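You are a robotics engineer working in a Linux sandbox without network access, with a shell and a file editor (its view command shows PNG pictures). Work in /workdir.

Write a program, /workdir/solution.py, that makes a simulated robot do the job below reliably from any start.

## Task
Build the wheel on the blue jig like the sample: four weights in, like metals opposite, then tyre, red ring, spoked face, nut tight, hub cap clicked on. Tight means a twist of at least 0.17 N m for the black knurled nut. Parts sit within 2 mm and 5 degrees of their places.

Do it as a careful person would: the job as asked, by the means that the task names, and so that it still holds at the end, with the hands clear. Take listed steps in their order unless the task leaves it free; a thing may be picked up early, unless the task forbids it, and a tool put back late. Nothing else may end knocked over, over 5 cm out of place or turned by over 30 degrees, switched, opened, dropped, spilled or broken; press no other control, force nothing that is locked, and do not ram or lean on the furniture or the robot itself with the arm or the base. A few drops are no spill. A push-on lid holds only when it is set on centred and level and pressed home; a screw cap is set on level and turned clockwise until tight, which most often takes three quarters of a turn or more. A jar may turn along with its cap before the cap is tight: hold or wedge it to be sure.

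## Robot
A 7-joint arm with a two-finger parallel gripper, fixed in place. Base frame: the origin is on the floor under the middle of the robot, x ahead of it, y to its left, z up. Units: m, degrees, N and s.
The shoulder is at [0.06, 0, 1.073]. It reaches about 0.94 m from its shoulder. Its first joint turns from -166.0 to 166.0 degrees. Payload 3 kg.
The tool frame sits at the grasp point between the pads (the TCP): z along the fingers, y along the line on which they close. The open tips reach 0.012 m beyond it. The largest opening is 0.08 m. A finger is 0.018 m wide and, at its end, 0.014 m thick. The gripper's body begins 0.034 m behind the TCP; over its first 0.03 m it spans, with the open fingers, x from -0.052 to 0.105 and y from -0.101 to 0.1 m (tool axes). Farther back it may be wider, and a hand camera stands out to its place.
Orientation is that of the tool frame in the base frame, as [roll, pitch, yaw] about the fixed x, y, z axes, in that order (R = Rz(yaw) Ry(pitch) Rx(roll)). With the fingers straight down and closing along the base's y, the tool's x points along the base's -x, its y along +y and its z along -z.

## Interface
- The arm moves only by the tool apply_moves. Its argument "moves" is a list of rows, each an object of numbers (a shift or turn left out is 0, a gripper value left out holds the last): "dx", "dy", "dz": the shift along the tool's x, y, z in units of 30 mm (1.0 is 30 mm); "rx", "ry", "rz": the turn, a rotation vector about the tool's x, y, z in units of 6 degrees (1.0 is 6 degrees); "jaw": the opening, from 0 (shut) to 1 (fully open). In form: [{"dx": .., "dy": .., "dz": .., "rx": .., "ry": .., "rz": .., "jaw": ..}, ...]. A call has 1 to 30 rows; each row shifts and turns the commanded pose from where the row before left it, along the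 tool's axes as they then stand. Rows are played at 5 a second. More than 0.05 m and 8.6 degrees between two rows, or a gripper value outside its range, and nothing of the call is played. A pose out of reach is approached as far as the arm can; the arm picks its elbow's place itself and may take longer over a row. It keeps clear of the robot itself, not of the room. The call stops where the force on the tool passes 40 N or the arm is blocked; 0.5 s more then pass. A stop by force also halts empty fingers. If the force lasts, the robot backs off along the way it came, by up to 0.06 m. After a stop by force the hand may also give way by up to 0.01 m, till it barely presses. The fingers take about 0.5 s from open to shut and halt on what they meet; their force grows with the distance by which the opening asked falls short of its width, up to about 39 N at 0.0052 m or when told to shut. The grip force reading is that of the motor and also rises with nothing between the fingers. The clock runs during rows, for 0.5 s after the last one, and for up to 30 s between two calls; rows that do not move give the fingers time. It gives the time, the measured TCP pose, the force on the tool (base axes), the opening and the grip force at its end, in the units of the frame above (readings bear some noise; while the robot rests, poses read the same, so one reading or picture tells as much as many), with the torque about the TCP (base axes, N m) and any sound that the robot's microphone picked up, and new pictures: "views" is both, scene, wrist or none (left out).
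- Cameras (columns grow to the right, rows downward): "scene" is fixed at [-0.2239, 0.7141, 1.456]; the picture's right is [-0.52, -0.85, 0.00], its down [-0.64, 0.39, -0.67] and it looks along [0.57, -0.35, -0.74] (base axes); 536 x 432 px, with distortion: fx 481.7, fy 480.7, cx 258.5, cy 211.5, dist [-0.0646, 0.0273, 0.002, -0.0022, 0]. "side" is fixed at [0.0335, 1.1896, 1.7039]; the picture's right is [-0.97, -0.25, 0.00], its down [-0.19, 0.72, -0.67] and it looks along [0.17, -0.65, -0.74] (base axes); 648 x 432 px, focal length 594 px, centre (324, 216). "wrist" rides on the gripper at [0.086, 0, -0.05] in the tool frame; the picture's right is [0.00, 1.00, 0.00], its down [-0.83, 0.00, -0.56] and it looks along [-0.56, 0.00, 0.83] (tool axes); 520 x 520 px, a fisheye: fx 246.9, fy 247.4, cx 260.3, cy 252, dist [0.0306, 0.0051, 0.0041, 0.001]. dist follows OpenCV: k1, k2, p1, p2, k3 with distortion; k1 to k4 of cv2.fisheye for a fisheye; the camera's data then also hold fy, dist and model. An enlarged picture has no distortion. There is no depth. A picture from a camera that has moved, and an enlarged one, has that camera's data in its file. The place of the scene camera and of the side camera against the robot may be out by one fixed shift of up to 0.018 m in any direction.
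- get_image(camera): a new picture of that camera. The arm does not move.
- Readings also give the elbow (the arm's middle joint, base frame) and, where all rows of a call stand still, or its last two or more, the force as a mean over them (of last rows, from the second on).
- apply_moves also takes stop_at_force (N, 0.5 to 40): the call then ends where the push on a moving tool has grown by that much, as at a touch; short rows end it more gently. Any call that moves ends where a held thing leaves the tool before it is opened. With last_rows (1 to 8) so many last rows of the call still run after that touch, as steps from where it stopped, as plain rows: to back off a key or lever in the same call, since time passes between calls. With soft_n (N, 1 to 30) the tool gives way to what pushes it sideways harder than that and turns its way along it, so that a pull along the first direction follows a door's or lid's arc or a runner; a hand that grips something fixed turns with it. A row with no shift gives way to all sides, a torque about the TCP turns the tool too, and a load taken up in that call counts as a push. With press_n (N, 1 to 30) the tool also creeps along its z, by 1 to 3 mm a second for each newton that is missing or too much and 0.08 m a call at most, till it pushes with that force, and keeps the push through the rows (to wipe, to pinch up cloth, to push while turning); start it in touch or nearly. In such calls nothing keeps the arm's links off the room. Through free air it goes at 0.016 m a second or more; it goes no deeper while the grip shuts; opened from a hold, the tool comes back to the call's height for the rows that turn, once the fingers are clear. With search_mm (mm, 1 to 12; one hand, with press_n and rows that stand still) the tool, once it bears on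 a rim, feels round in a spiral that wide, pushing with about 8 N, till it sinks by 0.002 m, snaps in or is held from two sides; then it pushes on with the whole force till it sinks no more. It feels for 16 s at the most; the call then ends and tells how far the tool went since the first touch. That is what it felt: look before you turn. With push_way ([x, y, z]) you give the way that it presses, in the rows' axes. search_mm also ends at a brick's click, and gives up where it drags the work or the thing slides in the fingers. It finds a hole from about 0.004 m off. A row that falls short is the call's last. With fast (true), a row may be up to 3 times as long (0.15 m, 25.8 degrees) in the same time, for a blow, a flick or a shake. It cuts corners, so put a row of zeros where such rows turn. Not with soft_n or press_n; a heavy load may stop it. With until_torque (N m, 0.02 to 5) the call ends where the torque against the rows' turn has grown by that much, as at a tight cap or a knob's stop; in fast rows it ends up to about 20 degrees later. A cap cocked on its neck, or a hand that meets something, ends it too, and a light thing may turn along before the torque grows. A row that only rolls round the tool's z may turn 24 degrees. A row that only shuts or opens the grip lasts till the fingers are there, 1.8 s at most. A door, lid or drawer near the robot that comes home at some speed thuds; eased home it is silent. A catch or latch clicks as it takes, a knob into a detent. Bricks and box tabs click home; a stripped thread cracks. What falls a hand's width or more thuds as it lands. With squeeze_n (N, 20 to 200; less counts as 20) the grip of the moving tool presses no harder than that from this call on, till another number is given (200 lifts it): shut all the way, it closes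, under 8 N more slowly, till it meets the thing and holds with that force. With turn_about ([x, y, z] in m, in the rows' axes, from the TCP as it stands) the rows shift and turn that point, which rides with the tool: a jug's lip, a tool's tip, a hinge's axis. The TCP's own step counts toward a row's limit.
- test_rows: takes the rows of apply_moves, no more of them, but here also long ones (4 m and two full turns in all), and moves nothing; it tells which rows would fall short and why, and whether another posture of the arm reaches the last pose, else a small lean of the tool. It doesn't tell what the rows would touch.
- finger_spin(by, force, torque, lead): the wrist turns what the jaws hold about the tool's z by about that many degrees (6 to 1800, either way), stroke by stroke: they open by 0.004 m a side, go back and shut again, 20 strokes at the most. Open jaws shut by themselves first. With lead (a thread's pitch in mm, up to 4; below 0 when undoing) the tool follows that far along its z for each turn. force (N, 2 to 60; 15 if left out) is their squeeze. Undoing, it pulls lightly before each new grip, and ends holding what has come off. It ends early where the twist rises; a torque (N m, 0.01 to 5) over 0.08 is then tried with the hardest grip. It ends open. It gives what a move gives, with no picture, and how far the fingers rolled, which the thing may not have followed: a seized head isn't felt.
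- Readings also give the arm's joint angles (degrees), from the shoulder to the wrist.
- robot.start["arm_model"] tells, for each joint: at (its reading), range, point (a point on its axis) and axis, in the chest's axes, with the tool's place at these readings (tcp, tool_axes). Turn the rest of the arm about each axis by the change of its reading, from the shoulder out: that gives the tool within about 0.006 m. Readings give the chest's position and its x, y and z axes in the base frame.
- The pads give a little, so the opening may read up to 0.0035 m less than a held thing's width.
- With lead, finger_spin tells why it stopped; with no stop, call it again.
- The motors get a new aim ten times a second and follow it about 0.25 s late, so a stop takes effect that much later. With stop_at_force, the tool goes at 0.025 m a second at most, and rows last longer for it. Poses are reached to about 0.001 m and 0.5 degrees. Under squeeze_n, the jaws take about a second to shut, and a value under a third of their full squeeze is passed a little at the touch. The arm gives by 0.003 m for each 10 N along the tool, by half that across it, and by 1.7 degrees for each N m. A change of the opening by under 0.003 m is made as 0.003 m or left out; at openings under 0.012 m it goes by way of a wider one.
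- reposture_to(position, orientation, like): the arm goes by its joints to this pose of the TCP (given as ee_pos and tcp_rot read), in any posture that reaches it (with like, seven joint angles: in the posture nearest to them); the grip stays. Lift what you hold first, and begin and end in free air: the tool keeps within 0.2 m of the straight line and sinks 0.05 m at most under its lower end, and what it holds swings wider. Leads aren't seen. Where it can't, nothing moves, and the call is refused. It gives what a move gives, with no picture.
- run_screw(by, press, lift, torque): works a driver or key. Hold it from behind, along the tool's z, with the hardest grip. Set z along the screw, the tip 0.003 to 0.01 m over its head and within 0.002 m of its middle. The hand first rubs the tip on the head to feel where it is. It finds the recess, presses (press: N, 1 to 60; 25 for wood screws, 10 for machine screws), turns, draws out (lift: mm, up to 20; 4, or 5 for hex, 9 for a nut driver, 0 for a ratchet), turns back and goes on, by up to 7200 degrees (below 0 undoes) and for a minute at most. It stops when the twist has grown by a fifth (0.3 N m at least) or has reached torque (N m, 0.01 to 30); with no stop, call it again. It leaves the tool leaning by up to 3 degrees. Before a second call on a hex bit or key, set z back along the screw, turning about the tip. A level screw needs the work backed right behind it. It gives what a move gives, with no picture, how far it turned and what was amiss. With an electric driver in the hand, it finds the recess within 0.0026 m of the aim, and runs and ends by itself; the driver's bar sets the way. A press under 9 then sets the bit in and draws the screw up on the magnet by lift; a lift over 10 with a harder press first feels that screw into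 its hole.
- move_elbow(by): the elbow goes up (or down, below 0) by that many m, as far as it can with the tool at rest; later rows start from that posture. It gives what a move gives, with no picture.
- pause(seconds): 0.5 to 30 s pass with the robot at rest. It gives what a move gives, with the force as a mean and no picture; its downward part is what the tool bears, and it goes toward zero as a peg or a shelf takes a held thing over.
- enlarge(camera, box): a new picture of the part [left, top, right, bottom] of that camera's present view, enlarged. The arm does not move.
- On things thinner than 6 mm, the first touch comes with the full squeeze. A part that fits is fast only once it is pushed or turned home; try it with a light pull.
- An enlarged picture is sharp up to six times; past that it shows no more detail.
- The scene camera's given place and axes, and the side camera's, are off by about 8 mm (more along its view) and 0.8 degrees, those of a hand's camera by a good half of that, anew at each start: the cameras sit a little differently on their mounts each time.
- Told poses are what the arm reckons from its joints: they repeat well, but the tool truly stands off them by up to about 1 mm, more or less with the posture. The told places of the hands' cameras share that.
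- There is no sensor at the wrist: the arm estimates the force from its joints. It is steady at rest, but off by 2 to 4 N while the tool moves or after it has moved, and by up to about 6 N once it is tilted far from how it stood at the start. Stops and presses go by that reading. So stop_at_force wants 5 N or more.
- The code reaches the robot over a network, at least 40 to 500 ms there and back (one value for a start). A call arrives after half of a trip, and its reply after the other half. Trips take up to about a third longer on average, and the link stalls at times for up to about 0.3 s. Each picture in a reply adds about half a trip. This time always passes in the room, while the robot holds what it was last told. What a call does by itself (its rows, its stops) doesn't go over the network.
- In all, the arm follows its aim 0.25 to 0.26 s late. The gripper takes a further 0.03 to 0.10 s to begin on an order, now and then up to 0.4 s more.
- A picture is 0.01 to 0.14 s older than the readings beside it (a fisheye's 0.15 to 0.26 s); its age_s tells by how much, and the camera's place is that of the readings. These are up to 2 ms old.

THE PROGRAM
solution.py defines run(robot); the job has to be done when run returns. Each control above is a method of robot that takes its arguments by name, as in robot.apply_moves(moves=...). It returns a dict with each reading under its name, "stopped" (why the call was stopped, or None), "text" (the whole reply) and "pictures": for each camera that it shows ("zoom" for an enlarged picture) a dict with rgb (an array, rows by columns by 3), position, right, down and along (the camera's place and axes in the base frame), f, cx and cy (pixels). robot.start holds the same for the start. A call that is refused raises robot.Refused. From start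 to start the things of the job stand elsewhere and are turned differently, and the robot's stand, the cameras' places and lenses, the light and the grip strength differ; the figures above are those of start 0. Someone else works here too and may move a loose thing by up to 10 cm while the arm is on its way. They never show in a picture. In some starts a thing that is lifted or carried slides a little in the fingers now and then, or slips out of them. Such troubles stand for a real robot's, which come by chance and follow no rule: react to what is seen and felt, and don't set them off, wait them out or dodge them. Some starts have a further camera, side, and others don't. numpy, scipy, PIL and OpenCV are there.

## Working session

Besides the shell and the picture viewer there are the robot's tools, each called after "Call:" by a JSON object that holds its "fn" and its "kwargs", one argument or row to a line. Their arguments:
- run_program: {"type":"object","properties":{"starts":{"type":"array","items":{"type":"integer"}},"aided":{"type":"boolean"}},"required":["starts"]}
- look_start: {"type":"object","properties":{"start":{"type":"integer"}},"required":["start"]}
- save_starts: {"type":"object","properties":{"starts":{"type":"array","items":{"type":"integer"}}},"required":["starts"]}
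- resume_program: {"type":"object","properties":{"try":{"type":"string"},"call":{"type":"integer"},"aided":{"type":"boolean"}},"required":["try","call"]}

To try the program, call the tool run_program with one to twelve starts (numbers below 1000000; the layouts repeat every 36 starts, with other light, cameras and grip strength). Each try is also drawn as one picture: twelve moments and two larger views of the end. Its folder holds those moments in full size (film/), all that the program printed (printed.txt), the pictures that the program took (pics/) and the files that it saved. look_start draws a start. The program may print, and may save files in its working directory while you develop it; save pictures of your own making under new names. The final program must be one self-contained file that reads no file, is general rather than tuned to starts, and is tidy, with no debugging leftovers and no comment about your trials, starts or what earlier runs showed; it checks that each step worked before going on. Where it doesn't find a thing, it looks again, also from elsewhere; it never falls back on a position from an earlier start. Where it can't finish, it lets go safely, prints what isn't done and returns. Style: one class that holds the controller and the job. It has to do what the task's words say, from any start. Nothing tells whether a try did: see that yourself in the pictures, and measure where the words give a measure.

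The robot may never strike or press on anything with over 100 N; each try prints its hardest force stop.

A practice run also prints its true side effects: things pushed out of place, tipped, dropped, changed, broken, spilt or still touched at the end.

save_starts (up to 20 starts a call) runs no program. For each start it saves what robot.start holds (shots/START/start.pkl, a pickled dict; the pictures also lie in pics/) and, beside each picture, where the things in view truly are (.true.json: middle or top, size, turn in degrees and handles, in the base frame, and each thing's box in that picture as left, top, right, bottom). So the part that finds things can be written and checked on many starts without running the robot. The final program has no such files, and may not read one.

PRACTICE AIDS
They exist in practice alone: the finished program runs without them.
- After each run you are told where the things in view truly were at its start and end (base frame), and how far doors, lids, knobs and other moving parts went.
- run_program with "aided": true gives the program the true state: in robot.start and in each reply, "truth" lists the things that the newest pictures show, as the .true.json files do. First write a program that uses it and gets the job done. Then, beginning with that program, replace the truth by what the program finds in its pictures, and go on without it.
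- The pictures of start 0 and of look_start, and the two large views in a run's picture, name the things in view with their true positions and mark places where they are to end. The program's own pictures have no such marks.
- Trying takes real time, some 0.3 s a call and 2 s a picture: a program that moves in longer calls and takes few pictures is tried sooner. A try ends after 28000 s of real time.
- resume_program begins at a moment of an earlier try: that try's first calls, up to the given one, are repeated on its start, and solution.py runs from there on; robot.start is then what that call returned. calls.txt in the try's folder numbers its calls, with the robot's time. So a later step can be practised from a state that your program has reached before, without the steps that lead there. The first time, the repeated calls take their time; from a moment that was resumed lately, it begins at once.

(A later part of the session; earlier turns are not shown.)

```bash
cd /workdir && cat src/a_geo.py src/b_vis.py
```

```text
from collections import namedtuple
from contextlib import suppress
from itertools import groupby, product, takewhile
from types import SimpleNamespace

import cv2
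import numpy as np
from scipy.optimize import least_squares
from scipy.spatial.transform import Rotation

MM = 0.001
UP = np.array([0.0, 0.0, 1.0])
BENCH = 0.75

# The arm: its shoulder and the lengths that decide its reach.
SHOULDER = np.array([0.06, 0.0, 1.073])
UPPER_ARM, FOREARM, WRIST_OFFSET, HAND_LENGTH = 0.3266, 0.3928, 0.088, 0.207

# The bearings that the mast on the robot's stand leaves free, and a way (bearing, radius, height) from behind it.
FREE_BEARINGS = (-150, 112)
ROUND_THE_MAST = [(180.0, 0.5, 1.15), (180.0, 0.2, 1.42), (180.0, 0.12, 1.46), (70.0, 0.12, 1.46)]

Pose = namedtuple("Pose", "at axes")
View = namedtuple("View", "picture at axes")
Grip = namedtuple("Grip", "pose width held cost")
Shape = namedtuple("Shape", "circles walls solid radius height")


# ---------------------------------------------------------------- geometry

def ramp(x, zero, one):
    return np.clip((x - zero) / (one - zero), 0.0, 1.0)


def unit(v):
    return v / np.linalg.norm(v, axis=-1, keepdims=True)


def heading(degrees):
    a = np.radians(degrees)
    return np.stack([np.cos(a), np.sin(a), np.zeros_like(a)], -1)


def azimuth(v):
    return np.degrees(np.arctan2(v[..., 1], v[..., 0]))


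def apart(a, b):
    """The distance between two places, seen from above."""
    return np.linalg.norm((a - b)[..., :2], axis=-1)


def turn(vector):
    """The rotation matrix of a rotation vector in degrees."""
    return Rotation.from_rotvec(np.asarray(vector, float), degrees=True).as_matrix()


def turn_between(a, b):
    """The rotation vector, in degrees along a's own axes, that takes the axes a to b."""
    return Rotation.from_matrix(a.T @ b).as_rotvec(degrees=True)


def upright(at, spin=0.0):
    return Pose(np.asarray(at, float), turn(spin * UP))


def tilt(pose):
    return np.degrees(np.arccos(np.clip(pose.axes[..., 2, 2], -1.0, 1.0)))


def compose(a, b):
    return Pose(a.at + (a.axes @ b.at[..., None])[..., 0], a.axes @ b.axes)


def inverse(a):
    return Pose(-a.at @ a.axes, a.axes.T)


def stacked(poses):
    """Many poses as one Pose of arrays."""
    return Pose(*map(np.array, zip(*poses)))


def pick(poses, index):
    return Pose(poses.at[index], poses.axes[index])


def disc(centre, radius, step):
    """Evenly spread places on a level disc."""
    steps = np.arange(-radius, radius, step)
    places = centre + np.array(list(product(steps, steps, [0])))
    return places[apart(places, centre) < radius]


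def lifted(pose, by):
    return Pose(pose.at + by * UP, pose.axes)


def backed(tool, by):
    """The tool drawn back from a grip: upward, but along its pads."""
    return Pose(tool.at + by * unit(UP - tool.axes[2, 1] * tool.axes[:, 1]), tool.axes)


def nudged(pose, step):
    """The pose shifted by step[:3] mm and turned by step[3:] degrees along its own axes."""
    return compose(pose, Pose(np.asarray(step[:3]) * MM, turn(step[3:])))


def bearing(p):
    return azimuth(p - SHOULDER)


def polar(angle, radius, z):
    return np.r_[(SHOULDER + radius * heading(angle))[:2], z]


def hand_axes(yaw, lean=0.0):
    """Fingers down, the camera's side toward yaw, the finger tips leaning that way."""
    return Rotation.from_euler("ZYX", [yaw, -lean, 180.0], degrees=True).as_matrix()


def yaw_and_lean(axes):
    yaw = np.arctan2(axes[..., 0, 1], -axes[..., 1, 1])
    return np.degrees(yaw), np.degrees(np.arctan2(axes[..., 2, 0], -axes[..., 2, 2]))


def swing(tool):
    """The hand's yaw as the last joint feels it: 180 has the camera on the robot's side."""
    return (yaw_and_lean(tool.axes)[0] - bearing(tool.at) - 46.0) % 360.0 + 46.0


def spare_reach(tool):
    """How much farther the arm could stretch with the tool at this pose."""
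    fingers = tool.axes[..., 2]
    flange = tool.at - HAND_LENGTH * fingers - SHOULDER
    across = np.linalg.norm(np.cross(flange, fingers), axis=-1)
    return UPPER_ARM + FOREARM - np.hypot(across - WRIST_OFFSET, (flange * fingers).sum(-1))


def within_reach(tool):
    """The pose, drawn in toward the robot until the arm can take it."""
    while spare_reach(tool) < 4 * MM and apart(tool.at, SHOULDER) > 0.4:
        tool = Pose(tool.at - MM * heading(bearing(tool.at)), tool.axes)
    return tool


# ---------------------------------------------------------------- the parts

def turned(*outlines, holes=(), spokes=(), ragged=np.inf):
    """A round part from its (radius, height) outlines in mm; spokes and edges past `ragged` aren't fitted."""
    solid = np.zeros((800, 600), np.uint8)
    circles, walls = list(holes), []
    for outline in (*outlines, *spokes):
        mirrored = [(r or -1, z) for r, z in outline]
        cv2.fillPoly(solid, [np.int32(np.round(np.array(mirrored) * 10)) + (0, 10)], 1)
    for outline in outlines:
        circles += [(0, 0, r, z) for r, z in outline if 0 < r < ragged]
        walls += [(r, low, high) for (r, low), (same, high) in zip(outline, outline[1:])
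                  if r == same and high > low + 2 and r < ragged]
    radius, height = np.concatenate(outlines).max(0) * MM
    return Shape(circles, walls, cv2.erode(solid, np.ones((3, 3))) > 0, radius, height)


POCKET_CIRCLE = 16.0
BARREL = turned([(0, 3), (29, 3), (29, 10), (24, 10), (24, 28), (23, 29), (7, 29), (7, 45), (4, 45),
                 (4, 65), (3, 66), (0, 66)],
                holes=[(*POCKET_CIRCLE * heading(a)[:2], 6.3, 29) for a in (0, 90, 180, 270)])
WEIGHT = turned([(0, 0), (5, 0), (6, 1), (6, 25), (5, 26), (0, 26)])
TYRE = turned([(25.8, 0), (42, 0), (44, 2), (44, 34), (42, 36), (25.8, 36), (24.3, 34.5), (24.3, 1.5)], ragged=40)
RING = turned([(21, 0), (23.8, 0), (23.8, 3.5), (29, 3.5), (29, 7.3), (28.4, 8), (21.6, 8), (21, 7.3)])
FACE = turned([(19, 0), (20.6, 0), (20.6, 3.7), (25, 3.7), (25, 8), (24.2, 9), (19, 9)],
              [(4.4, 0), (10, 0), (10, 8.6), (9.6, 9), (4.4, 9)], spokes=[[(9, 2), (20, 2), (20, 6), (9, 6)]])
NUT = turned([(4.3, 0), (8.5, 0), (8.5, 2), (12, 2), (12, 10), (7, 10), (7, 13.1), (6.6, 13.5), (4.3, 13.5)])
CAP = turned([(8, 0), (9.7, 0), (10, 0.3), (10, 9), (8.5, 10.5), (0, 10.5), (0, 6.3), (7.2, 6.3), (7.2, 0.8)])
FOOT = BENCH + 16 * MM
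TOP_OF_BARREL = upright(29 * MM * UP)
HERE = upright(np.zeros(3))

# In mm. Over the barrel's foot: where a part's underside meets the wheel, is let go and ends.
# On the part: from what height to what height the pads hold it, how far beside its axis, and its width there.
Kind = namedtuple("Kind", "name shape entry release seat tip top side width")
KINDS = {
    "tyre": Kind("tyre", TYRE, 29.0, 20.0, 10.0, 25.0, 36.0, 35.0, 25.0),
    "ring": Kind("red ring", RING, 46.0, 44.0, 42.2, 3.0, 8.0, 0.0, 58.0),
    "face": Kind("spoked face", FACE, 66.0, 48.3, 45.7, 3.0, 8.5, 0.0, 50.0),
    "nut": Kind("nut", NUT, 66.0, 62.0, 54.6, 2.2, 10.0, 0.0, 24.5),
    "cap": Kind("hub cap", CAP, 68.1, 67.5, 64.8, 3.0, 9.0, 0.0, 20.0),
    "brass": Kind("brass weight", WEIGHT, 29.0, 22.5, 15.0, 16.0, 26.0, 0.0, 12.0),
    "steel": Kind("steel weight", WEIGHT, 29.0, 22.5, 15.0, 16.0, 26.0, 0.0, 12.0),
}
ORDER = [("brass", POCKET_CIRCLE, 0), ("brass", -POCKET_CIRCLE, 0),
         ("steel", 0, POCKET_CIRCLE), ("steel", 0, -POCKET_CIRCLE),
         ("tyre", 0, 0), ("ring", 0, 0), ("face", 0, 0), ("nut", 0, 0), ("cap", 0, 0)]
DRIVEN_HOME = ("tyre", "nut", "cap")
THREAD_PITCH = 1.25
STROKE_STEP = 8
NUT_OPENING = 32 * MM
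TIGHT = 0.17
SEEN_WELL = 0.36
FEW_EDGES = 32
STEEPEST = 65


def is_small(shape):
    return shape.radius < 15 * MM


def middle(shape, pose):
    return pose.at + pose.axes[:, 2] * shape.height / 2


def centred(shape, place, axes):
    """The pose of a part with its middle at a place."""
    return Pose(place - axes[:, 2] * shape.height / 2, axes)


def resting_place(shape, pose):
    """The point under a part's middle, level with its lowest edge."""
    lowest = min(z * pose.axes[2, 2] - r * np.hypot(*pose.axes[2, :2]) for _, _, r, z in shape.circles)
    return np.r_[middle(shape, pose)[:2], pose.at[2] + lowest * MM]


def resting(shape, tipped):
    """The pose of a part that rests on the origin, tipped by some degrees: 90 lies, 180 is upside down."""
    pose = Pose(np.zeros(3), turn((0, tipped, 0)))
    return Pose(-resting_place(shape, pose), pose.axes)


def levelled(shape, pose, place):
    """A part set down at a place, in the stable posture nearest to its pose."""
    return compose(upright(place, azimuth(pose.axes[:, 2])), resting(shape, 90 * round(tilt(pose) / 90)))


def steadied(shape, pose):
    """A pose set level on the bench if it is nearly so."""
    level = levelled(shape, pose, np.r_[middle(shape, pose)[:2], BENCH])
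    lean = np.radians(abs(tilt(level) - tilt(pose))) * max(shape.radius, shape.height / 2)
    return level if lean < 1.5 * MM and abs(middle(shape, level)[2] - middle(shape, pose)[2]) < 2.5 * MM else pose


def every_way(shape):
    """The axes that a dropped part may come to rest with."""
    steepest = 180 if shape is NUT or shape is CAP else 54 if shape is TYRE else 90
    return [turn(tipped * heading(way)) for tipped in range(0, steepest + 1, 15 if is_small(shape) else 9)
            for way in np.linspace(0, 360, 1 + int(22 * np.sin(np.radians(tipped))), endpoint=False)]


def variations(shape, pose):
    """Poses a little higher, lower and tipped round a pose."""
    return [centred(shape, middle(shape, pose) + z * MM * UP, pose.axes @ turn(tipped))
            for z in (0, -4, 4) for tipped in (np.zeros(3), *6 * heading(np.arange(0, 360, 45)))]


# ---------------------------------------------------------------- pictures

def view_of(picture, mount=np.zeros(6)):
    """A picture with its camera's pose, corrected by the error of the camera's mount."""
    told = Rotation.from_matrix(np.stack([picture[k] for k in ("right", "down", "along")], 1))
    return View(picture, *nudged(Pose(np.asarray(picture["position"]), told.as_matrix()), mount))


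def white_balance(picture):
    """The gains that take the colour cast out of the wrist camera, which always sees the hand's grey body."""
    grey = np.median(picture["rgb"][420:470, 200:320], (0, 1)) + 1
    return grey[1] / grey


def project(view, points):
    lens = view.picture
    q = (points - view.at) @ view.axes
    k = lens.get("dist")
    if lens.get("model") == "fisheye":
        r = np.hypot(q[..., 0], q[..., 1]) + 1e-9
        t = np.arctan2(r, q[..., 2])
        s = t * t
        xy = q[..., :2] * (t * (1 + s * (k[0] + s * (k[1] + s * (k[2] + s * k[3])))) / r)[..., None]
    else:
        xy = q[..., :2] / np.maximum(q[..., 2:], 1e-6)
        if k is not None:
            s = np.minimum((xy * xy).sum(-1, keepdims=True), 1.0)
            xy = xy * (1 + s * (k[0] + s * k[1]))
    return (lens["cx"], lens["cy"]) + xy * (lens["f"], lens.get("fy", lens["f"]))


def in_frame(view, pixels):
    height, width = view.picture["rgb"].shape[:2]
    return ((pixels > 3) & (pixels < (width - 4, height - 4))).all(-1)


def sample(image, pixels):
    """The image's values at a two-dimensional array of pixels."""
    return cv2.remap(image, np.float32(pixels), None, cv2.INTER_LINEAR)


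def is_inside(shape, pose, points):
    q = (points - pose.at) @ pose.axes / (0.1 * MM)
    rows = np.clip(np.int32(q[..., 2] + 10.5), 0, shape.solid.shape[0] - 1)
    columns = np.minimum(np.int32(np.hypot(q[..., 0], q[..., 1]) + 0.5), shape.solid.shape[1] - 1)
    return shape.solid[rows, columns]


def finger_thickness(z):
    """In mm, at z mm along the tool."""
    return np.interp(-z, (-12, 6, 24, 34), (14, 15.5, 26, 26))


def is_finger(tool, opening, points):
    x, y, z = np.moveaxis((points - tool.at) @ tool.axes / MM, -1, 0)
    depth = np.abs(y) - opening / MM / 2
    return (np.abs(x) < 10) & (z < 13) & (depth > 0.3) & (depth < finger_thickness(z) + 1)


def edges_of(shape, eye):
    """Points on a shape's edges and on its outline as seen from `eye`, and the edges' directions."""
    points, ways = [], []
    for x, y, r, z in shape.circles:
        angles = np.linspace(0, 360, int(30 + 2.5 * r), endpoint=False)
        points.append((x, y, z) + r * heading(angles))
        ways.append(heading(angles + 90))
    for r, low, high in shape.walls:
        half = np.degrees(np.arccos(min(r * MM / np.hypot(*eye[:2]), 1.0)))
        heights = np.arange(low + 0.7, high - 0.5, 1.0)[:, None]
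        for angle in azimuth(eye) + np.array([-half, half]):
            points.append(r * heading(angle) + heights * UP)
            ways.append(np.ones_like(heights) * UP)
    return np.concatenate(points) * MM, np.concatenate(ways)


def visible_edges(view, group, pose, is_screen):
    """The edges that show of a group of (shape, pose within the group), in the group's axes."""
    points, ways = [], []
    for shape, place in group:
        whole = compose(pose, place)
        on, along = edges_of(shape, (view.at - whole.at) @ whole.axes)
        points.append(place.at + on @ place.axes.T)
        ways.append(along @ place.axes.T)
    points, ways = np.concatenate(points), np.concatenate(ways)
    world = pose.at + points @ pose.axes.T
    steps = np.r_[np.arange(0.4, 6, 0.4), np.arange(6, 75, 1.0)] * MM
    sights = unit(view.at - world)
    rays = world[:, None] + sights[:, None] * steps[:, None]
    hidden = is_screen(rays) | (np.abs((sights * (ways @ pose.axes.T)).sum(1, keepdims=True)) > 0.95)
    for shape, place in group:
        hidden |= is_inside(shape, compose(pose, place), rays)
    shown = ~hidden.any(1) & in_frame(view, project(view, world))
    return points[shown], ways[shown]


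def edge_pixels(view, pose, points, ways):
    """Where edge points lie in the picture, and the normals of their edges there."""
    pixels = project(view, pose.at + points @ pose.axes.T)
    ahead = unit(project(view, pose.at + (points + 0.1 * MM * ways) @ pose.axes.T) - pixels)
    return pixels, ahead[:, ::-1] * (1, -1)


def slopes(rgb, blur):
    """The colour gradients along the columns and rows, and the strength from which one counts."""
    soft = cv2.GaussianBlur(np.float32(rgb), (0, 0), blur)
    across, down = (cv2.Sobel(soft, cv2.CV_32F, *way, scale=0.125) for way in ((1, 0), (0, 1)))
    return across, down, (1.2 + 0.022 * soft.mean(-1)) / np.sqrt(blur)


def best_shift(field, pixels, normals, reach):
    """The shift in the picture that lays the most model edges on like-directed picture edges."""
    steps = np.arange(-int(reach / 2), int(reach / 2) + 1) * 2
    shifts = np.stack(np.meshgrid(steps, steps), -1).reshape(-1, 2)
    shifts = shifts[np.hypot(*shifts.T) <= reach]
    doubled = np.stack([normals[:, 0] ** 2 - normals[:, 1] ** 2, 2 * normals.prod(1)], -1)
    scores = np.concatenate([(sample(field, block[:, None] + pixels) * doubled).sum((1, 2))
                             for block in np.array_split(shifts, len(shifts) // 4000 + 1)])
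    return shifts[scores.argmax()], scores.max() / (len(pixels) + 20)


def snap(gradients, pixels, normals, window):
    """For each edge point: how far along its normal the picture's edge lies, and how sure it is."""
    offsets = np.arange(-window - 1, window + 1.1, 0.5)
    across, down, floor = (sample(g, pixels[:, None] + normals[:, None] * offsets[:, None]) for g in gradients)
    nx, ny = normals[:, 0, None, None], normals[:, 1, None, None]
    strength = np.linalg.norm(across * nx + down * ny, axis=-1)
    askew = np.linalg.norm(across * ny - down * nx, axis=-1)
    sure = np.clip(strength ** 2 - 3 * askew ** 2, 0, None) / (strength ** 2 + floor ** 2 + 1e-6)
    before, at, after = strength[:, :-2], strength[:, 1:-1], strength[:, 2:]
    peaks = (at >= before) & (at > after)
    merit = peaks * sure[:, 1:-1] * np.exp(-0.5 * (offsets[1:-1] / window) ** 2)
    best = np.arange(len(pixels)), merit.argmax(1)
    bend = np.maximum(2 * at[best] - before[best] - after[best], 1e-6)
    fine = np.clip(0.25 * (after[best] - before[best]) / bend, -0.25, 0.25)
    return offsets[1:-1][best[1]] + fine, (peaks * sure[:, 1:-1])[best]


def fit_pose(view, group, guesses, spread, reach, is_screen):
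    """Lays a group's edges on the picture. Returns its pose and the share of its edges found.

    The search runs `reach` mm round each guess; `spread` tells how free the pose is along and
    about its own axes (mm, degrees); `is_screen` tells which points lie in something else.
    """
    rgb, spread = view.picture["rgb"], np.maximum(spread, 1e-3)
    across, down, floor = slopes(rgb, 2.0)
    field = np.stack([(across ** 2 - down ** 2).sum(-1), 2 * (across * down).sum(-1)], -1)
    field /= ((across ** 2 + down ** 2).sum(-1) + floor ** 2)[..., None]
    scale = view.picture["f"] * MM / np.linalg.norm(guesses[0].at - view.at)
    ranked = []
    for guess in guesses:
        points, ways = visible_edges(view, group, guess, is_screen)
        if len(points) >= FEW_EDGES:
            pixels, normals = edge_pixels(view, guess, points, ways)
            ranked.append((*best_shift(field, pixels, normals, reach * scale), guess, points, ways))
    gradients, found = slopes(rgb, 1.0), [(guesses[0], 0.0, 0)]
    for shift, _, guess, points, ways in sorted(ranked, key=lambda entry: -entry[1])[:3 + len(guesses) // 30]:
        step = np.zeros(6)
        for window in (0, 6, 5, 4, 3, 2, 2, 1.5):
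            pose = nudged(guess, step)
            if window in (6, 3):
                points, ways = visible_edges(view, group, pose, is_screen)
                if len(points) < FEW_EDGES:
                    break
            pixels, normals = edge_pixels(view, pose, points, ways)
            offsets, sure = snap(gradients, pixels, normals, window) if window else (normals @ shift, 1.0)
            moved = [edge_pixels(view, nudged(guess, step + d), points, ways)[0] for d in 0.01 * np.eye(6)]
            jacobian = 100 * ((moved - pixels) * normals).sum(-1).T * spread
            change = np.zeros(6)
            for _ in range(6):
                misses = (offsets - jacobian @ change) / (0.4 * window or np.inf)
                weighted = jacobian.T * sure / (1 + misses ** 2) ** 2 * 100 / len(points)
                change = np.linalg.solve(weighted @ jacobian + np.eye(6), weighted @ offsets - step / spread)
            step = step + change * spread
        else:
            found.append((nudged(guess, step), float((sure * (np.abs(offsets) < 1.2)).mean()), len(points)))
    return max(found, key=lambda entry: entry[1] * np.sqrt(entry[2]))[:2]


def fit_twice(looks, shape, guesses, reach):
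    """The pose of a part that a look from the side and one from above agree on, or None."""
    poses, planes, top = [], [], upright(shape.height * UP)
    for view, is_screen in looks:
        pose, quality = fit_pose(view, [(shape, HERE)], poses or guesses, (3, 3, 2, 3, 3, 0), reach, is_screen)
        if quality < 0.35:
            return None
        poses.append(pose)
        sight = unit(compose(pose, top).at - view.at)
        planes.append(np.eye(3) - np.outer(sight, sight))
    feet = np.concatenate([plane @ compose(pose, top).at for plane, pose in zip(planes, poses)])
    point, misses, *_ = np.linalg.lstsq(np.concatenate(planes), feet, rcond=None)
    return compose(Pose(point, poses[0].axes), inverse(top)) if misses.sum() < (1.5 * MM) ** 2 else None


def fit_fallen(looks, shape, spot):
    """The pose of a part that lies in any way with its middle near a spot, or None."""
    view, is_screen = looks[0]
    guesses = [centred(shape, spot + rise * UP, axes)
               for rise in np.arange(0, 0.45 * shape.radius, 8 * MM) for axes in every_way(shape)]
    for _ in range(2):
        guesses = variations(shape, fit_pose(view, [(shape, HERE)], guesses, (3, 3, 2, 3, 3, 0), 12, is_screen)[0])
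    return fit_twice(looks, shape, guesses, 12)


def changed_spot(befores, afters, places, size):
    """At which of some places a thing of some size has appeared between two sets of views, and how clearly."""
    hub, score = places.mean(0), 1.0
    for before, after in zip(befores, afters):
        old, new = (np.log(cv2.GaussianBlur(np.float32(view.picture["rgb"]), (0, 0), 1) + 15) for view in (before, after))
        old = np.roll(old, np.int32(np.round(project(after, hub) - project(before, hub))), (1, 0))
        old += np.median(new - old, (0, 1))
        change = np.maximum(new - cv2.dilate(old, np.ones((5, 5))), cv2.erode(old, np.ones((5, 5))) - new).max(-1)
        blur = 0.8 * size * after.picture["f"] / np.linalg.norm(hub - after.at)
        score = score * sample(cv2.GaussianBlur(np.float32(ramp(change, 0.05, 0.15)), (0, 0), blur), project(after, places)[None])
    return places[score.argmax()], float(np.sqrt(score.max()))


def fit_mount(sightings):
    """The camera's mount error that makes sightings (told view, pose seen) of one upright thing agree."""
    def misses(x):
        thing, rows = upright(x[6:9] * MM, x[9]), [x[:6] / (4, 4, 10, 1, 1, 1), [(x[8] - FOOT / MM) / 0.5]]
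        for view, pose in sightings:
            camera = Pose(view.at, view.axes)
            seen = compose(nudged(camera, x[:6]), compose(inverse(camera), pose))
            twist = turn_between(thing.axes, seen.axes)
            twist[2] = (twist[2] + 45) % 90 - 45
            rows += [(compose(seen, TOP_OF_BARREL).at - compose(thing, TOP_OF_BARREL).at) / (0.3 * MM), twist / 0.15]
        return np.concatenate(rows)

    first = sightings[0][1]
    x = least_squares(misses, np.r_[np.zeros(6), first.at / MM, azimuth(first.axes[:, 0])], loss="soft_l1")
    return x.x[:6], upright(x.x[6:9] * MM, x.x[9]), float(np.abs(x.fun[7:]).max())


def settled(view, shape, pose):
    """A fitted pose set level, and slid along the line of sight onto the bench if it is that near."""
    place = resting_place(shape, pose)
    if abs(place[2] - BENCH) < 2.2 * MM:
        sight = place + min(shape.height, 2 * shape.radius) * UP - view.at
        place = place + sight / sight[2] * (BENCH - place[2])
    return levelled(shape, pose, place)
```

```bash
cd /workdir && cat src/c_map.py src/d_plan.py
```

```text
# ---------------------------------------------------------------- the bench from above

WOOD, DARK, GREY, RED, GOLD, DULL, SEEN = range(7)
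LEVELS = np.array([9, 16, 24, 34, 46, 60, 80, 110, 160]) * MM
MAP_CELL = 3 * MM

# How each part looks from above: heights to look at, and bands (inner and outer radius, colour).
LOOKS = {
    "tyre": ((36,), [(28, 41, DARK), (0, 22, DULL), (54, 62, WOOD)]),
    "ring": ((8,), [(22.5, 27.5, RED), (0, 16, DULL), (33, 38, WOOD)]),
    "face": ((9,), [(20, 24, GREY), (6, 9, GREY), (30, 35, WOOD)]),
    "nut": ((10,), [(5, 11, DARK), (17, 21, WOOD)]),
    "cap": ((11,), [(0, 8.5, GOLD), (16, 20, WOOD)]),
    "brass": ((27, 9), [(0, 4, GOLD), (15, 19, WOOD)]),
    "steel": ((27, 9), [(0, 4, GREY), (15, 19, WOOD)]),
    "sample": ((50,), [(25.5, 28.5, RED), (33, 42, DARK)]),
}


def tints(rgb, blur, usable=True):
    """How red, blue and light each pixel is, on a log scale that is balanced on the bench's wood."""
    logs = np.log(cv2.GaussianBlur(np.float32(rgb), (0, 0), blur) + 4)
    red, blue, light = logs[..., 0] - logs[..., 1], logs[..., 2] - logs[..., 1], logs[..., 1]
    brown = usable & (red > 0.15) & (blue < -0.15)
    if brown.mean() < 0.12 * np.mean(usable):
        return red, blue, light - 4.5
    return red - np.median(red[brown]) + 0.28, blue - np.median(blue[brown]) - 0.33, light - np.median(light[brown])


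def woodness(red, blue):
    return np.float32(ramp(np.abs(red - 0.27), 0.22, 0.15) * ramp(np.abs(blue + 0.33), 0.28, 0.2))


def shine_of(view, metal):
    """For each pixel: how far it looks like an upward face of that metal. Upright faces mirror the bench."""
    red, blue, light = tints(view.picture["rgb"], 1.5)
    if metal == "brass":
        return np.float32(ramp(blue, -0.45, -0.65) * ramp(red, 0.55, 0.45))
    return np.float32(ramp(blue, -0.24, -0.12) * ramp(blue, 0.4, 0.25) * ramp(red, 0.22, 0.14) * ramp(light, -1.2, -0.8))


def lying_blob(view, shine, place, reach):
    """The pose of a lying weight within `reach` mm that best fills a shining patch on the wood, and how well."""
    centre, shine = place + 9 * MM * UP, shine[::4, ::4]
    pixel, scale = project(view, centre) / 4, view.picture["f"] * MM / 4 / np.linalg.norm(centre - view.at)
    rows, columns = np.indices(shine.shape)
    half, fits = int(19 * scale), []
    for spin in range(0, 180, 5):
        normals = np.array([turn(angle * heading(spin)) @ UP for angle in range(-90, 91, 6)])
        sight = unit(view.at - centre)
        bright = normals[(normals @ sight > 0) & (2 * normals @ sight * normals[:, 2] > sight[2] - 0.2)]
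        corners = np.concatenate([place + 6 * MM * (UP + bright) + end * MM * heading(spin) for end in (-12.5, 12.5)])
        outline = cv2.convexHull(np.float32(project(view, corners) / 4 - pixel + half))
        inside = cv2.fillConvexPoly(np.zeros((2 * half + 1,) * 2, np.float32), np.int32(outline * 16), 1, shift=4)
        band = cv2.dilate(inside, np.ones((int(3 * scale) * 2 + 1,) * 2)) - inside
        scores = cv2.filter2D(shine, -1, inside / inside.sum() - 1.5 * band / band.sum())
        scores[np.hypot(columns - pixel[0], rows - pixel[1]) > reach * scale] = -1
        fits.append((float(scores.max()), spin, *np.unravel_index(scores.argmax(), scores.shape)))
    fill, spin, row, column = max(fits)
    ray = view.axes @ np.array([4 * column - view.picture["cx"], 4 * row - view.picture["cy"], view.picture["f"]])
    place = view.at + ray / ray[2] * (centre - view.at)[2] - 9 * MM * UP
    surround = place + (heading(np.arange(0, 360, 6)) * (20, 12, 0)) @ turn(spin * UP).T * MM
    on_wood = sample(woodness(*tints(view.picture["rgb"], 1.5)[:2]), project(view, surround)[None]).mean()
    return compose(upright(place, spin), resting(WEIGHT, 90)), ramp(fill, 0.3, 0.6) * ramp(on_wood, 0.25, 0.45)


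def fit_loose(view, key, place, reach, is_screen):
    """The pose of a loose part within `reach` mm of a place, and how well it fits the picture."""
    group = [(KINDS[key].shape, HERE)]
    guesses = [upright(place), upright(place + 4 * MM * UP)]
    pose, quality = fit_pose(view, group, guesses, (10, 10, 3, 1, 1, 0), reach, is_screen)
    if KINDS[key].shape is not WEIGHT:
        return pose, quality
    shine = shine_of(view, key)
    top = project(view, pose.at + WEIGHT.height * UP + 3 * MM * heading(np.arange(0, 360, 15)))[None]
    # In the lamp's glare either metal looks white.
    glare = ramp(sample(view.picture["rgb"], top)[..., 1].mean(), 190, 215)
    quality *= max(ramp(sample(shine, top).mean(), 0.2, 0.6), glare)
    if quality > 0.6:
        return pose, quality
    guess, fill = lying_blob(view, shine, place, reach + 8)
    lying, edges = fit_pose(view, group, [guess], (0.3, 1, 2, 3, 0.3, 0), 1, is_screen)
    return max((pose, quality), (lying, fill * (0.3 + 0.6 * edges)), key=lambda fit: fit[1])


def colour_classes(view):
    """For each pixel of a wrist picture: how far it is wood, dark, grey, red, gold, dull and usable."""
    rows, columns = np.indices(view.picture["rgb"].shape[:2])
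    usable = (rows < 322) & (np.hypot(rows - view.picture["cy"], columns - view.picture["cx"]) < 250)
    red, blue, light = tints(view.picture["rgb"], 0.6, usable)
    neutral = ramp(blue, -0.17, -0.08) * ramp(red, 0.2, 0.1) * ramp(blue, 0.35, 0.2)
    wood = woodness(red, blue)
    dark = ramp(light, -0.3, -0.55) * ramp(blue, -0.26, -0.14)
    gold = ramp(blue - 0.25 * light, -0.55, -0.7) * ramp(red, 0.45, 0.35)
    hole = ramp(cv2.morphologyEx(light, cv2.MORPH_BLACKHAT, np.ones((19, 19))), 0.5, 0.7)
    classes = wood * (1 - hole), dark, neutral * ramp(light, -0.45, -0.2), ramp(red, 0.6, 0.85), gold
    dull = np.maximum(wood, ramp(light, -0.3, -0.55))
    return np.float32(np.stack([*classes, dull, np.ones_like(dull)], -1) * usable[..., None])


def grid_under(views, cell, margin):
    places = np.array([view.at[:2] for view in views])
    xs, ys = (np.arange(low - margin, high + margin, cell) for low, high in zip(places.min(0), places.max(0)))
    return np.stack(np.meshgrid(xs, ys, [BENCH]), -1)[:, :, 0]


def mosaic(views, colours, grid, height, sharpness):
    """The colour classes on a level plane, steep and near views counting the most."""
    total = np.zeros(grid.shape[:2] + (SEEN + 1,), np.float32)
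    for view, classes in zip(views, colours):
        near = np.ix_(np.abs(grid[:, 0, 1] - view.at[1]) < 0.3, np.abs(grid[0, :, 0] - view.at[0]) < 0.3)
        points = grid[near] + height * UP
        steep = unit(view.at - points)[..., 2:]
        total[near] += sample(classes, project(view, points)) * steep ** sharpness
    return total / (total[..., SEEN:] + 0.01 * 0.7 ** sharpness)


def candidates(views, kinds):
    """For each kind of part: (score, place) of the spots that look like it, the best first."""
    colours, cell, found = [colour_classes(view) for view in views], 1.25, {}
    grid = grid_under(views, cell * MM, 0.2)
    for kind in kinds:
        heights, bands = LOOKS[kind]
        best = 0.0
        for height in heights:
            plane, score = mosaic(views, colours, grid, height * MM, 10), 1.0 if height == heights[0] else 0.85
            for inner, outer, colour in bands:
                radii = np.hypot(*np.indices((2 * int(outer / cell) + 1,) * 2) - int(outer / cell)) * cell
                band = np.float32((radii >= inner) & (radii <= outer))
                share = cv2.filter2D(plane[..., colour], -1, band / band.sum())
                score = score * (ramp(share, 0.15, 0.75) if colour == WOOD else share)
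            best = np.maximum(best, cv2.GaussianBlur(np.float32(score), (0, 0), 1.0))
        peaks = (best > 0.12) & (best == cv2.dilate(best, np.ones((29, 29))))
        found[kind] = sorted(zip(best[peaks], grid[peaks]), key=lambda entry: -entry[0])
    return found


def bench_map(views, known):
    """Where the bench is, and how high things on it may stand: what no view sees wood through.

    Known things, given by their undersides and radii, are left out, but not what they stand on.
    """
    colours = [colour_classes(view) for view in views]
    grid = grid_under(views, MAP_CELL, 0.25)
    ground = mosaic(views, colours, grid, 0.0, 6)
    wood = cv2.morphologyEx(np.uint8(ground[..., WOOD] > 0.6), cv2.MORPH_OPEN, np.ones((5, 5)))
    labels = cv2.connectedComponents(wood)[1]
    largest = np.uint8(labels == 1 + np.bincount(labels.ravel(), minlength=2)[1:].argmax())
    bench = np.zeros_like(wood)
    if largest.any():
        cv2.fillConvexPoly(bench, cv2.convexHull(cv2.findNonZero(largest)), 1)
    bench = cv2.erode(bench & (ground[..., SEEN] > 0.9), np.ones((5, 5))) > 0
    standing = bench & (mosaic(views, colours, grid, LEVELS[0], 10)[..., WOOD] < 0.45)
    for place, radius in known:
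        standing &= apart(grid, place) > radius
    heights = np.float32(standing * LEVELS[1])
    for level, above in zip(LEVELS[1:], LEVELS[2:]):
        standing &= mosaic(views, colours, grid, level, 2)[..., WOOD] < 0.15
        heights[standing] = above
    for place, _ in known:
        heights[apart(grid, place) < 7 * MM] = LEVELS[1] * (place[2] > BENCH + 2 * MM)
    # Thin, shiny rims hardly show, so what stands high is taken to be a little wider.
    skyline = cv2.dilate(np.minimum(heights, 0.08), np.ones((11, 11)))
    return SimpleNamespace(grid=grid, heights=heights, skyline=skyline, rims=np.minimum(skyline, 0.046),
                           room=room_round(heights > 0), elbow_room=room_round((heights > 0) | ~bench))


def bluest_spot(views):
    """The place within reach that the most views show as a blue patch, and how clearly."""
    steps = np.arange(-1, 1, 4 * MM)
    grid = np.stack(np.meshgrid(steps + SHOULDER[0], steps, [BENCH + 8 * MM]), -1)[:, :, 0]
    votes = np.zeros(grid.shape[:2], np.float32)
    for view in views:
        red, green, blue = np.float32(sample(view.picture["rgb"], project(view, grid))).transpose(2, 0, 1)
        votes += (blue > 1.9 * red + 10) & (blue > 1.25 * green) & ((grid - view.at) @ view.axes[:, 2] > 0)
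    votes = cv2.GaussianBlur(votes, (0, 0), 8) * (apart(grid, SHOULDER) < 0.92)
    best = np.unravel_index(votes.argmax(), votes.shape)
    return grid[best], float(votes[best])


def map_values(bench, layer, points):
    """A layer of the bench map under some points."""
    cells = np.int32(np.round((points[..., :2] - bench.grid[0, 0, :2]) / MAP_CELL))
    cells = np.clip(cells, 0, np.array(layer.shape[::-1]) - 1)
    return layer[cells[..., 1], cells[..., 0]]


def room_round(mask):
    """For each cell of the bench map, how far the nearest cell of the mask is."""
    return cv2.distanceTransform(np.uint8(~mask), cv2.DIST_L2, 5).clip(0, 1000) * MAP_CELL


# ---------------------------------------------------------------- the hand's shape and its grips

def finger_points(opening, play=0.0):
    """Points on the fingers, in the tool's axes, taking in a further opening by `play`."""
    outline = list(product((-9, 9), np.linspace(0, 1, 6))) + list(product((-4.5, 0, 4.5), (0, 1)))
    rings = [(x, share, z) for z in (*range(12, -14, -2), -17, -22, -28) for x, share in outline]
    x, share, z = np.transpose(rings + list(product((-4.5, 0, 4.5), (0.33, 0.67), (12,))))
    y = opening / MM / 2 + share * (finger_thickness(z) + play / MM / 2)
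    return MM * np.r_[np.c_[x, y, z], np.c_[x, -y, z]]


BODY = MM * np.array(
    [(x, y, z) for y in range(-100, 101, 10) for x, z in ((-18, -34), (0, -34), (18, -34), (-30, -50),
                                                          (30, -50), (-32, -90), (32, -90))]
    + [(x, y, z) for y in (-16, 0, 16) for x, z in ((-38, -45), (-52, -45), (-52, -70), (55, -65),
                                                    (75, -62), (88, -56), (99, -52), (105, -62))]
    + [(*(50 * heading(a)[:2]), z) for a in range(0, 360, 30) for z in (-110, -150)])


LEANS = (0, 10, 17, 24, 28, 32, 36, 40, -15, -24, -30, -35, -40)
BLOCKED = 1000.0


def lowest_edge(lean):
    """Where the finger tips' lowest edge lies from the TCP, with the hand at yaw 0."""
    return hand_axes(0, lean) @ np.array([-9 * np.sign(lean), 0, 12]) * MM


def grip_on(kind, posture, yaw, lean, x, y, tip):
    """The grip on a part in some posture with the TCP over x, y and the finger tips at height `tip` (mm)."""
    tool = Pose(np.array([x, y, tip]) * MM - lowest_edge(lean)[2] * UP, hand_axes(yaw, lean))
    pose = compose(inverse(posture), tool)
    wall = (np.linspace(0, kind.top, 100)[:, None] * MM * UP - pose.at) @ pose.axes / MM
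    held = kind.top * np.mean((np.abs(wall[:, 0]) < 9) & (wall[:, 2] < 12))
    lost = max(1 - held / (kind.top - kind.tip), 0)
    awkward = (lean / 12) ** 2 + max(-lean / 12, 0) + (x / 4) ** 2
    cost = awkward * (1 if posture is HERE else 0.2) + (lost / 0.3) ** 2
    return Grip(pose, kind.shape.height / MM if yaw % 180 else kind.width, held, cost if lost < 0.63 else BLOCKED)


def standing_grips(kind, shallow):
    shifts = (0, -2.5, 2.5, -4.5, 4.5) if kind.shape is WEIGHT else (0,)
    raises = (0, 0.25, 0.5) if shallow else (0,)
    return [grip_on(kind, HERE, 0, lean, shift, side, kind.tip + raised * (kind.top - kind.tip))
            for lean, shift, side, raised in product(LEANS, shifts, {kind.side, -kind.side}, raises)]


def fallen_grips(kind):
    """Grips on a part that lies on its side or upside down; those that lean far can turn it by a quarter."""
    lying, height = resting(kind.shape, 90), kind.shape.height / MM
    across = product((0, 180), (0, 20, 35, 45, 50, 57, -26, -31, -39), (0, 16 - height / 2, height / 2 - 16), (0,))
    by_the_ends = product((90, 270), (0, 20, 35), (0,), (0, -4.5, 4.5))
    tip = 1.5 if is_small(kind.shape) else kind.shape.radius / MM - 8
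    return ([grip_on(kind, lying, *way, tip) for way in (*across, *by_the_ends)]
            + [grip_on(kind, resting(kind.shape, 180), 0, lean, 0, 0, 3) for lean in (0, 17, 30, 36)])


def hinge_of(tool, pose):
    """Where a held part's axis passes the pads: it swivels about this pose's y and slides along its z."""
    axis, closing = pose.axes[:, 2], tool.axes[:, 1]
    along = (tool.at + 7 * MM * tool.axes[:, 2] - pose.at) @ axis
    up = unit(UP - closing[2] * closing)
    return Pose(pose.at + along * axis, np.stack([np.cross(closing, up), closing, up], 1))


def all_round(places, step=6, postures=(HERE,)):
    """The poses of a part in some postures at some places, turned all the way round in steps."""
    return stacked(compose(upright(place, spin), posture)
                   for place, spin, posture in product(np.atleast_2d(places), range(0, 360, step), postures))


def posts_of(shape, pose):
    """Upright cylinders (x, y, radius, top) that take in a part."""
    if tilt(pose) > 10:
        centres = pose.at + np.outer((0.15, 0.5, 0.85), shape.height * pose.axes[:, 2])
        return [(x, y, shape.radius + MM, z + shape.radius) for x, y, z in centres]
    steps = {BARREL.height: [(44, -6), (37, 6), (29, 10), (24, 29), (7, 45), (4, 66)],
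             TYRE.height: [(48, 36)], NUT.height: [(12.3, 10), (7, 13.5)]}
    posts = [(*pose.at[:2], r * MM, pose.at[2] + z * MM)
             for r, z in steps.get(shape.height, [(shape.radius / MM, shape.height / MM)])]
    if shape is BARREL:
        corners = pose.at + 40 * MM * heading(np.arange(45, 360, 90)) @ pose.axes.T
        posts += [(x, y, 17 * MM, z - 6 * MM) for x, y, z in corners]
    return posts


def clearance(points, posts):
    """For each row of points: how far it stays from all posts, as far as that is under a centimetre."""
    gaps = np.full(len(points), 0.01)
    low, high = points.min((0, 1)) - 0.01, points.max((0, 1)) + 0.01
    for x, y, radius, top in posts:
        if top > low[2] and low[0] - radius < x < high[0] + radius and low[1] - radius < y < high[1] + radius:
            beside = np.hypot(points[..., 0] - x, points[..., 1] - y) - radius
            gaps = np.minimum(gaps, np.maximum(beside, points[..., 2] - top).min(1))
    return gaps


def can_reach(tools):
    fingers = tools.axes[..., 2]
    outward = np.degrees(np.arctan2((fingers * heading(bearing(tools.at))).sum(-1), -fingers[..., 2]))
    return ((spare_reach(tools) > 0) & (np.abs(swing(tools) - 225) < 153)
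            & (outward < np.minimum(46, 80 * apart(tools.at, SHOULDER) - 12))
            & (fingers[..., 2] < -0.45) & (np.abs(tools.axes[..., 2, 1]) < 0.6))
```

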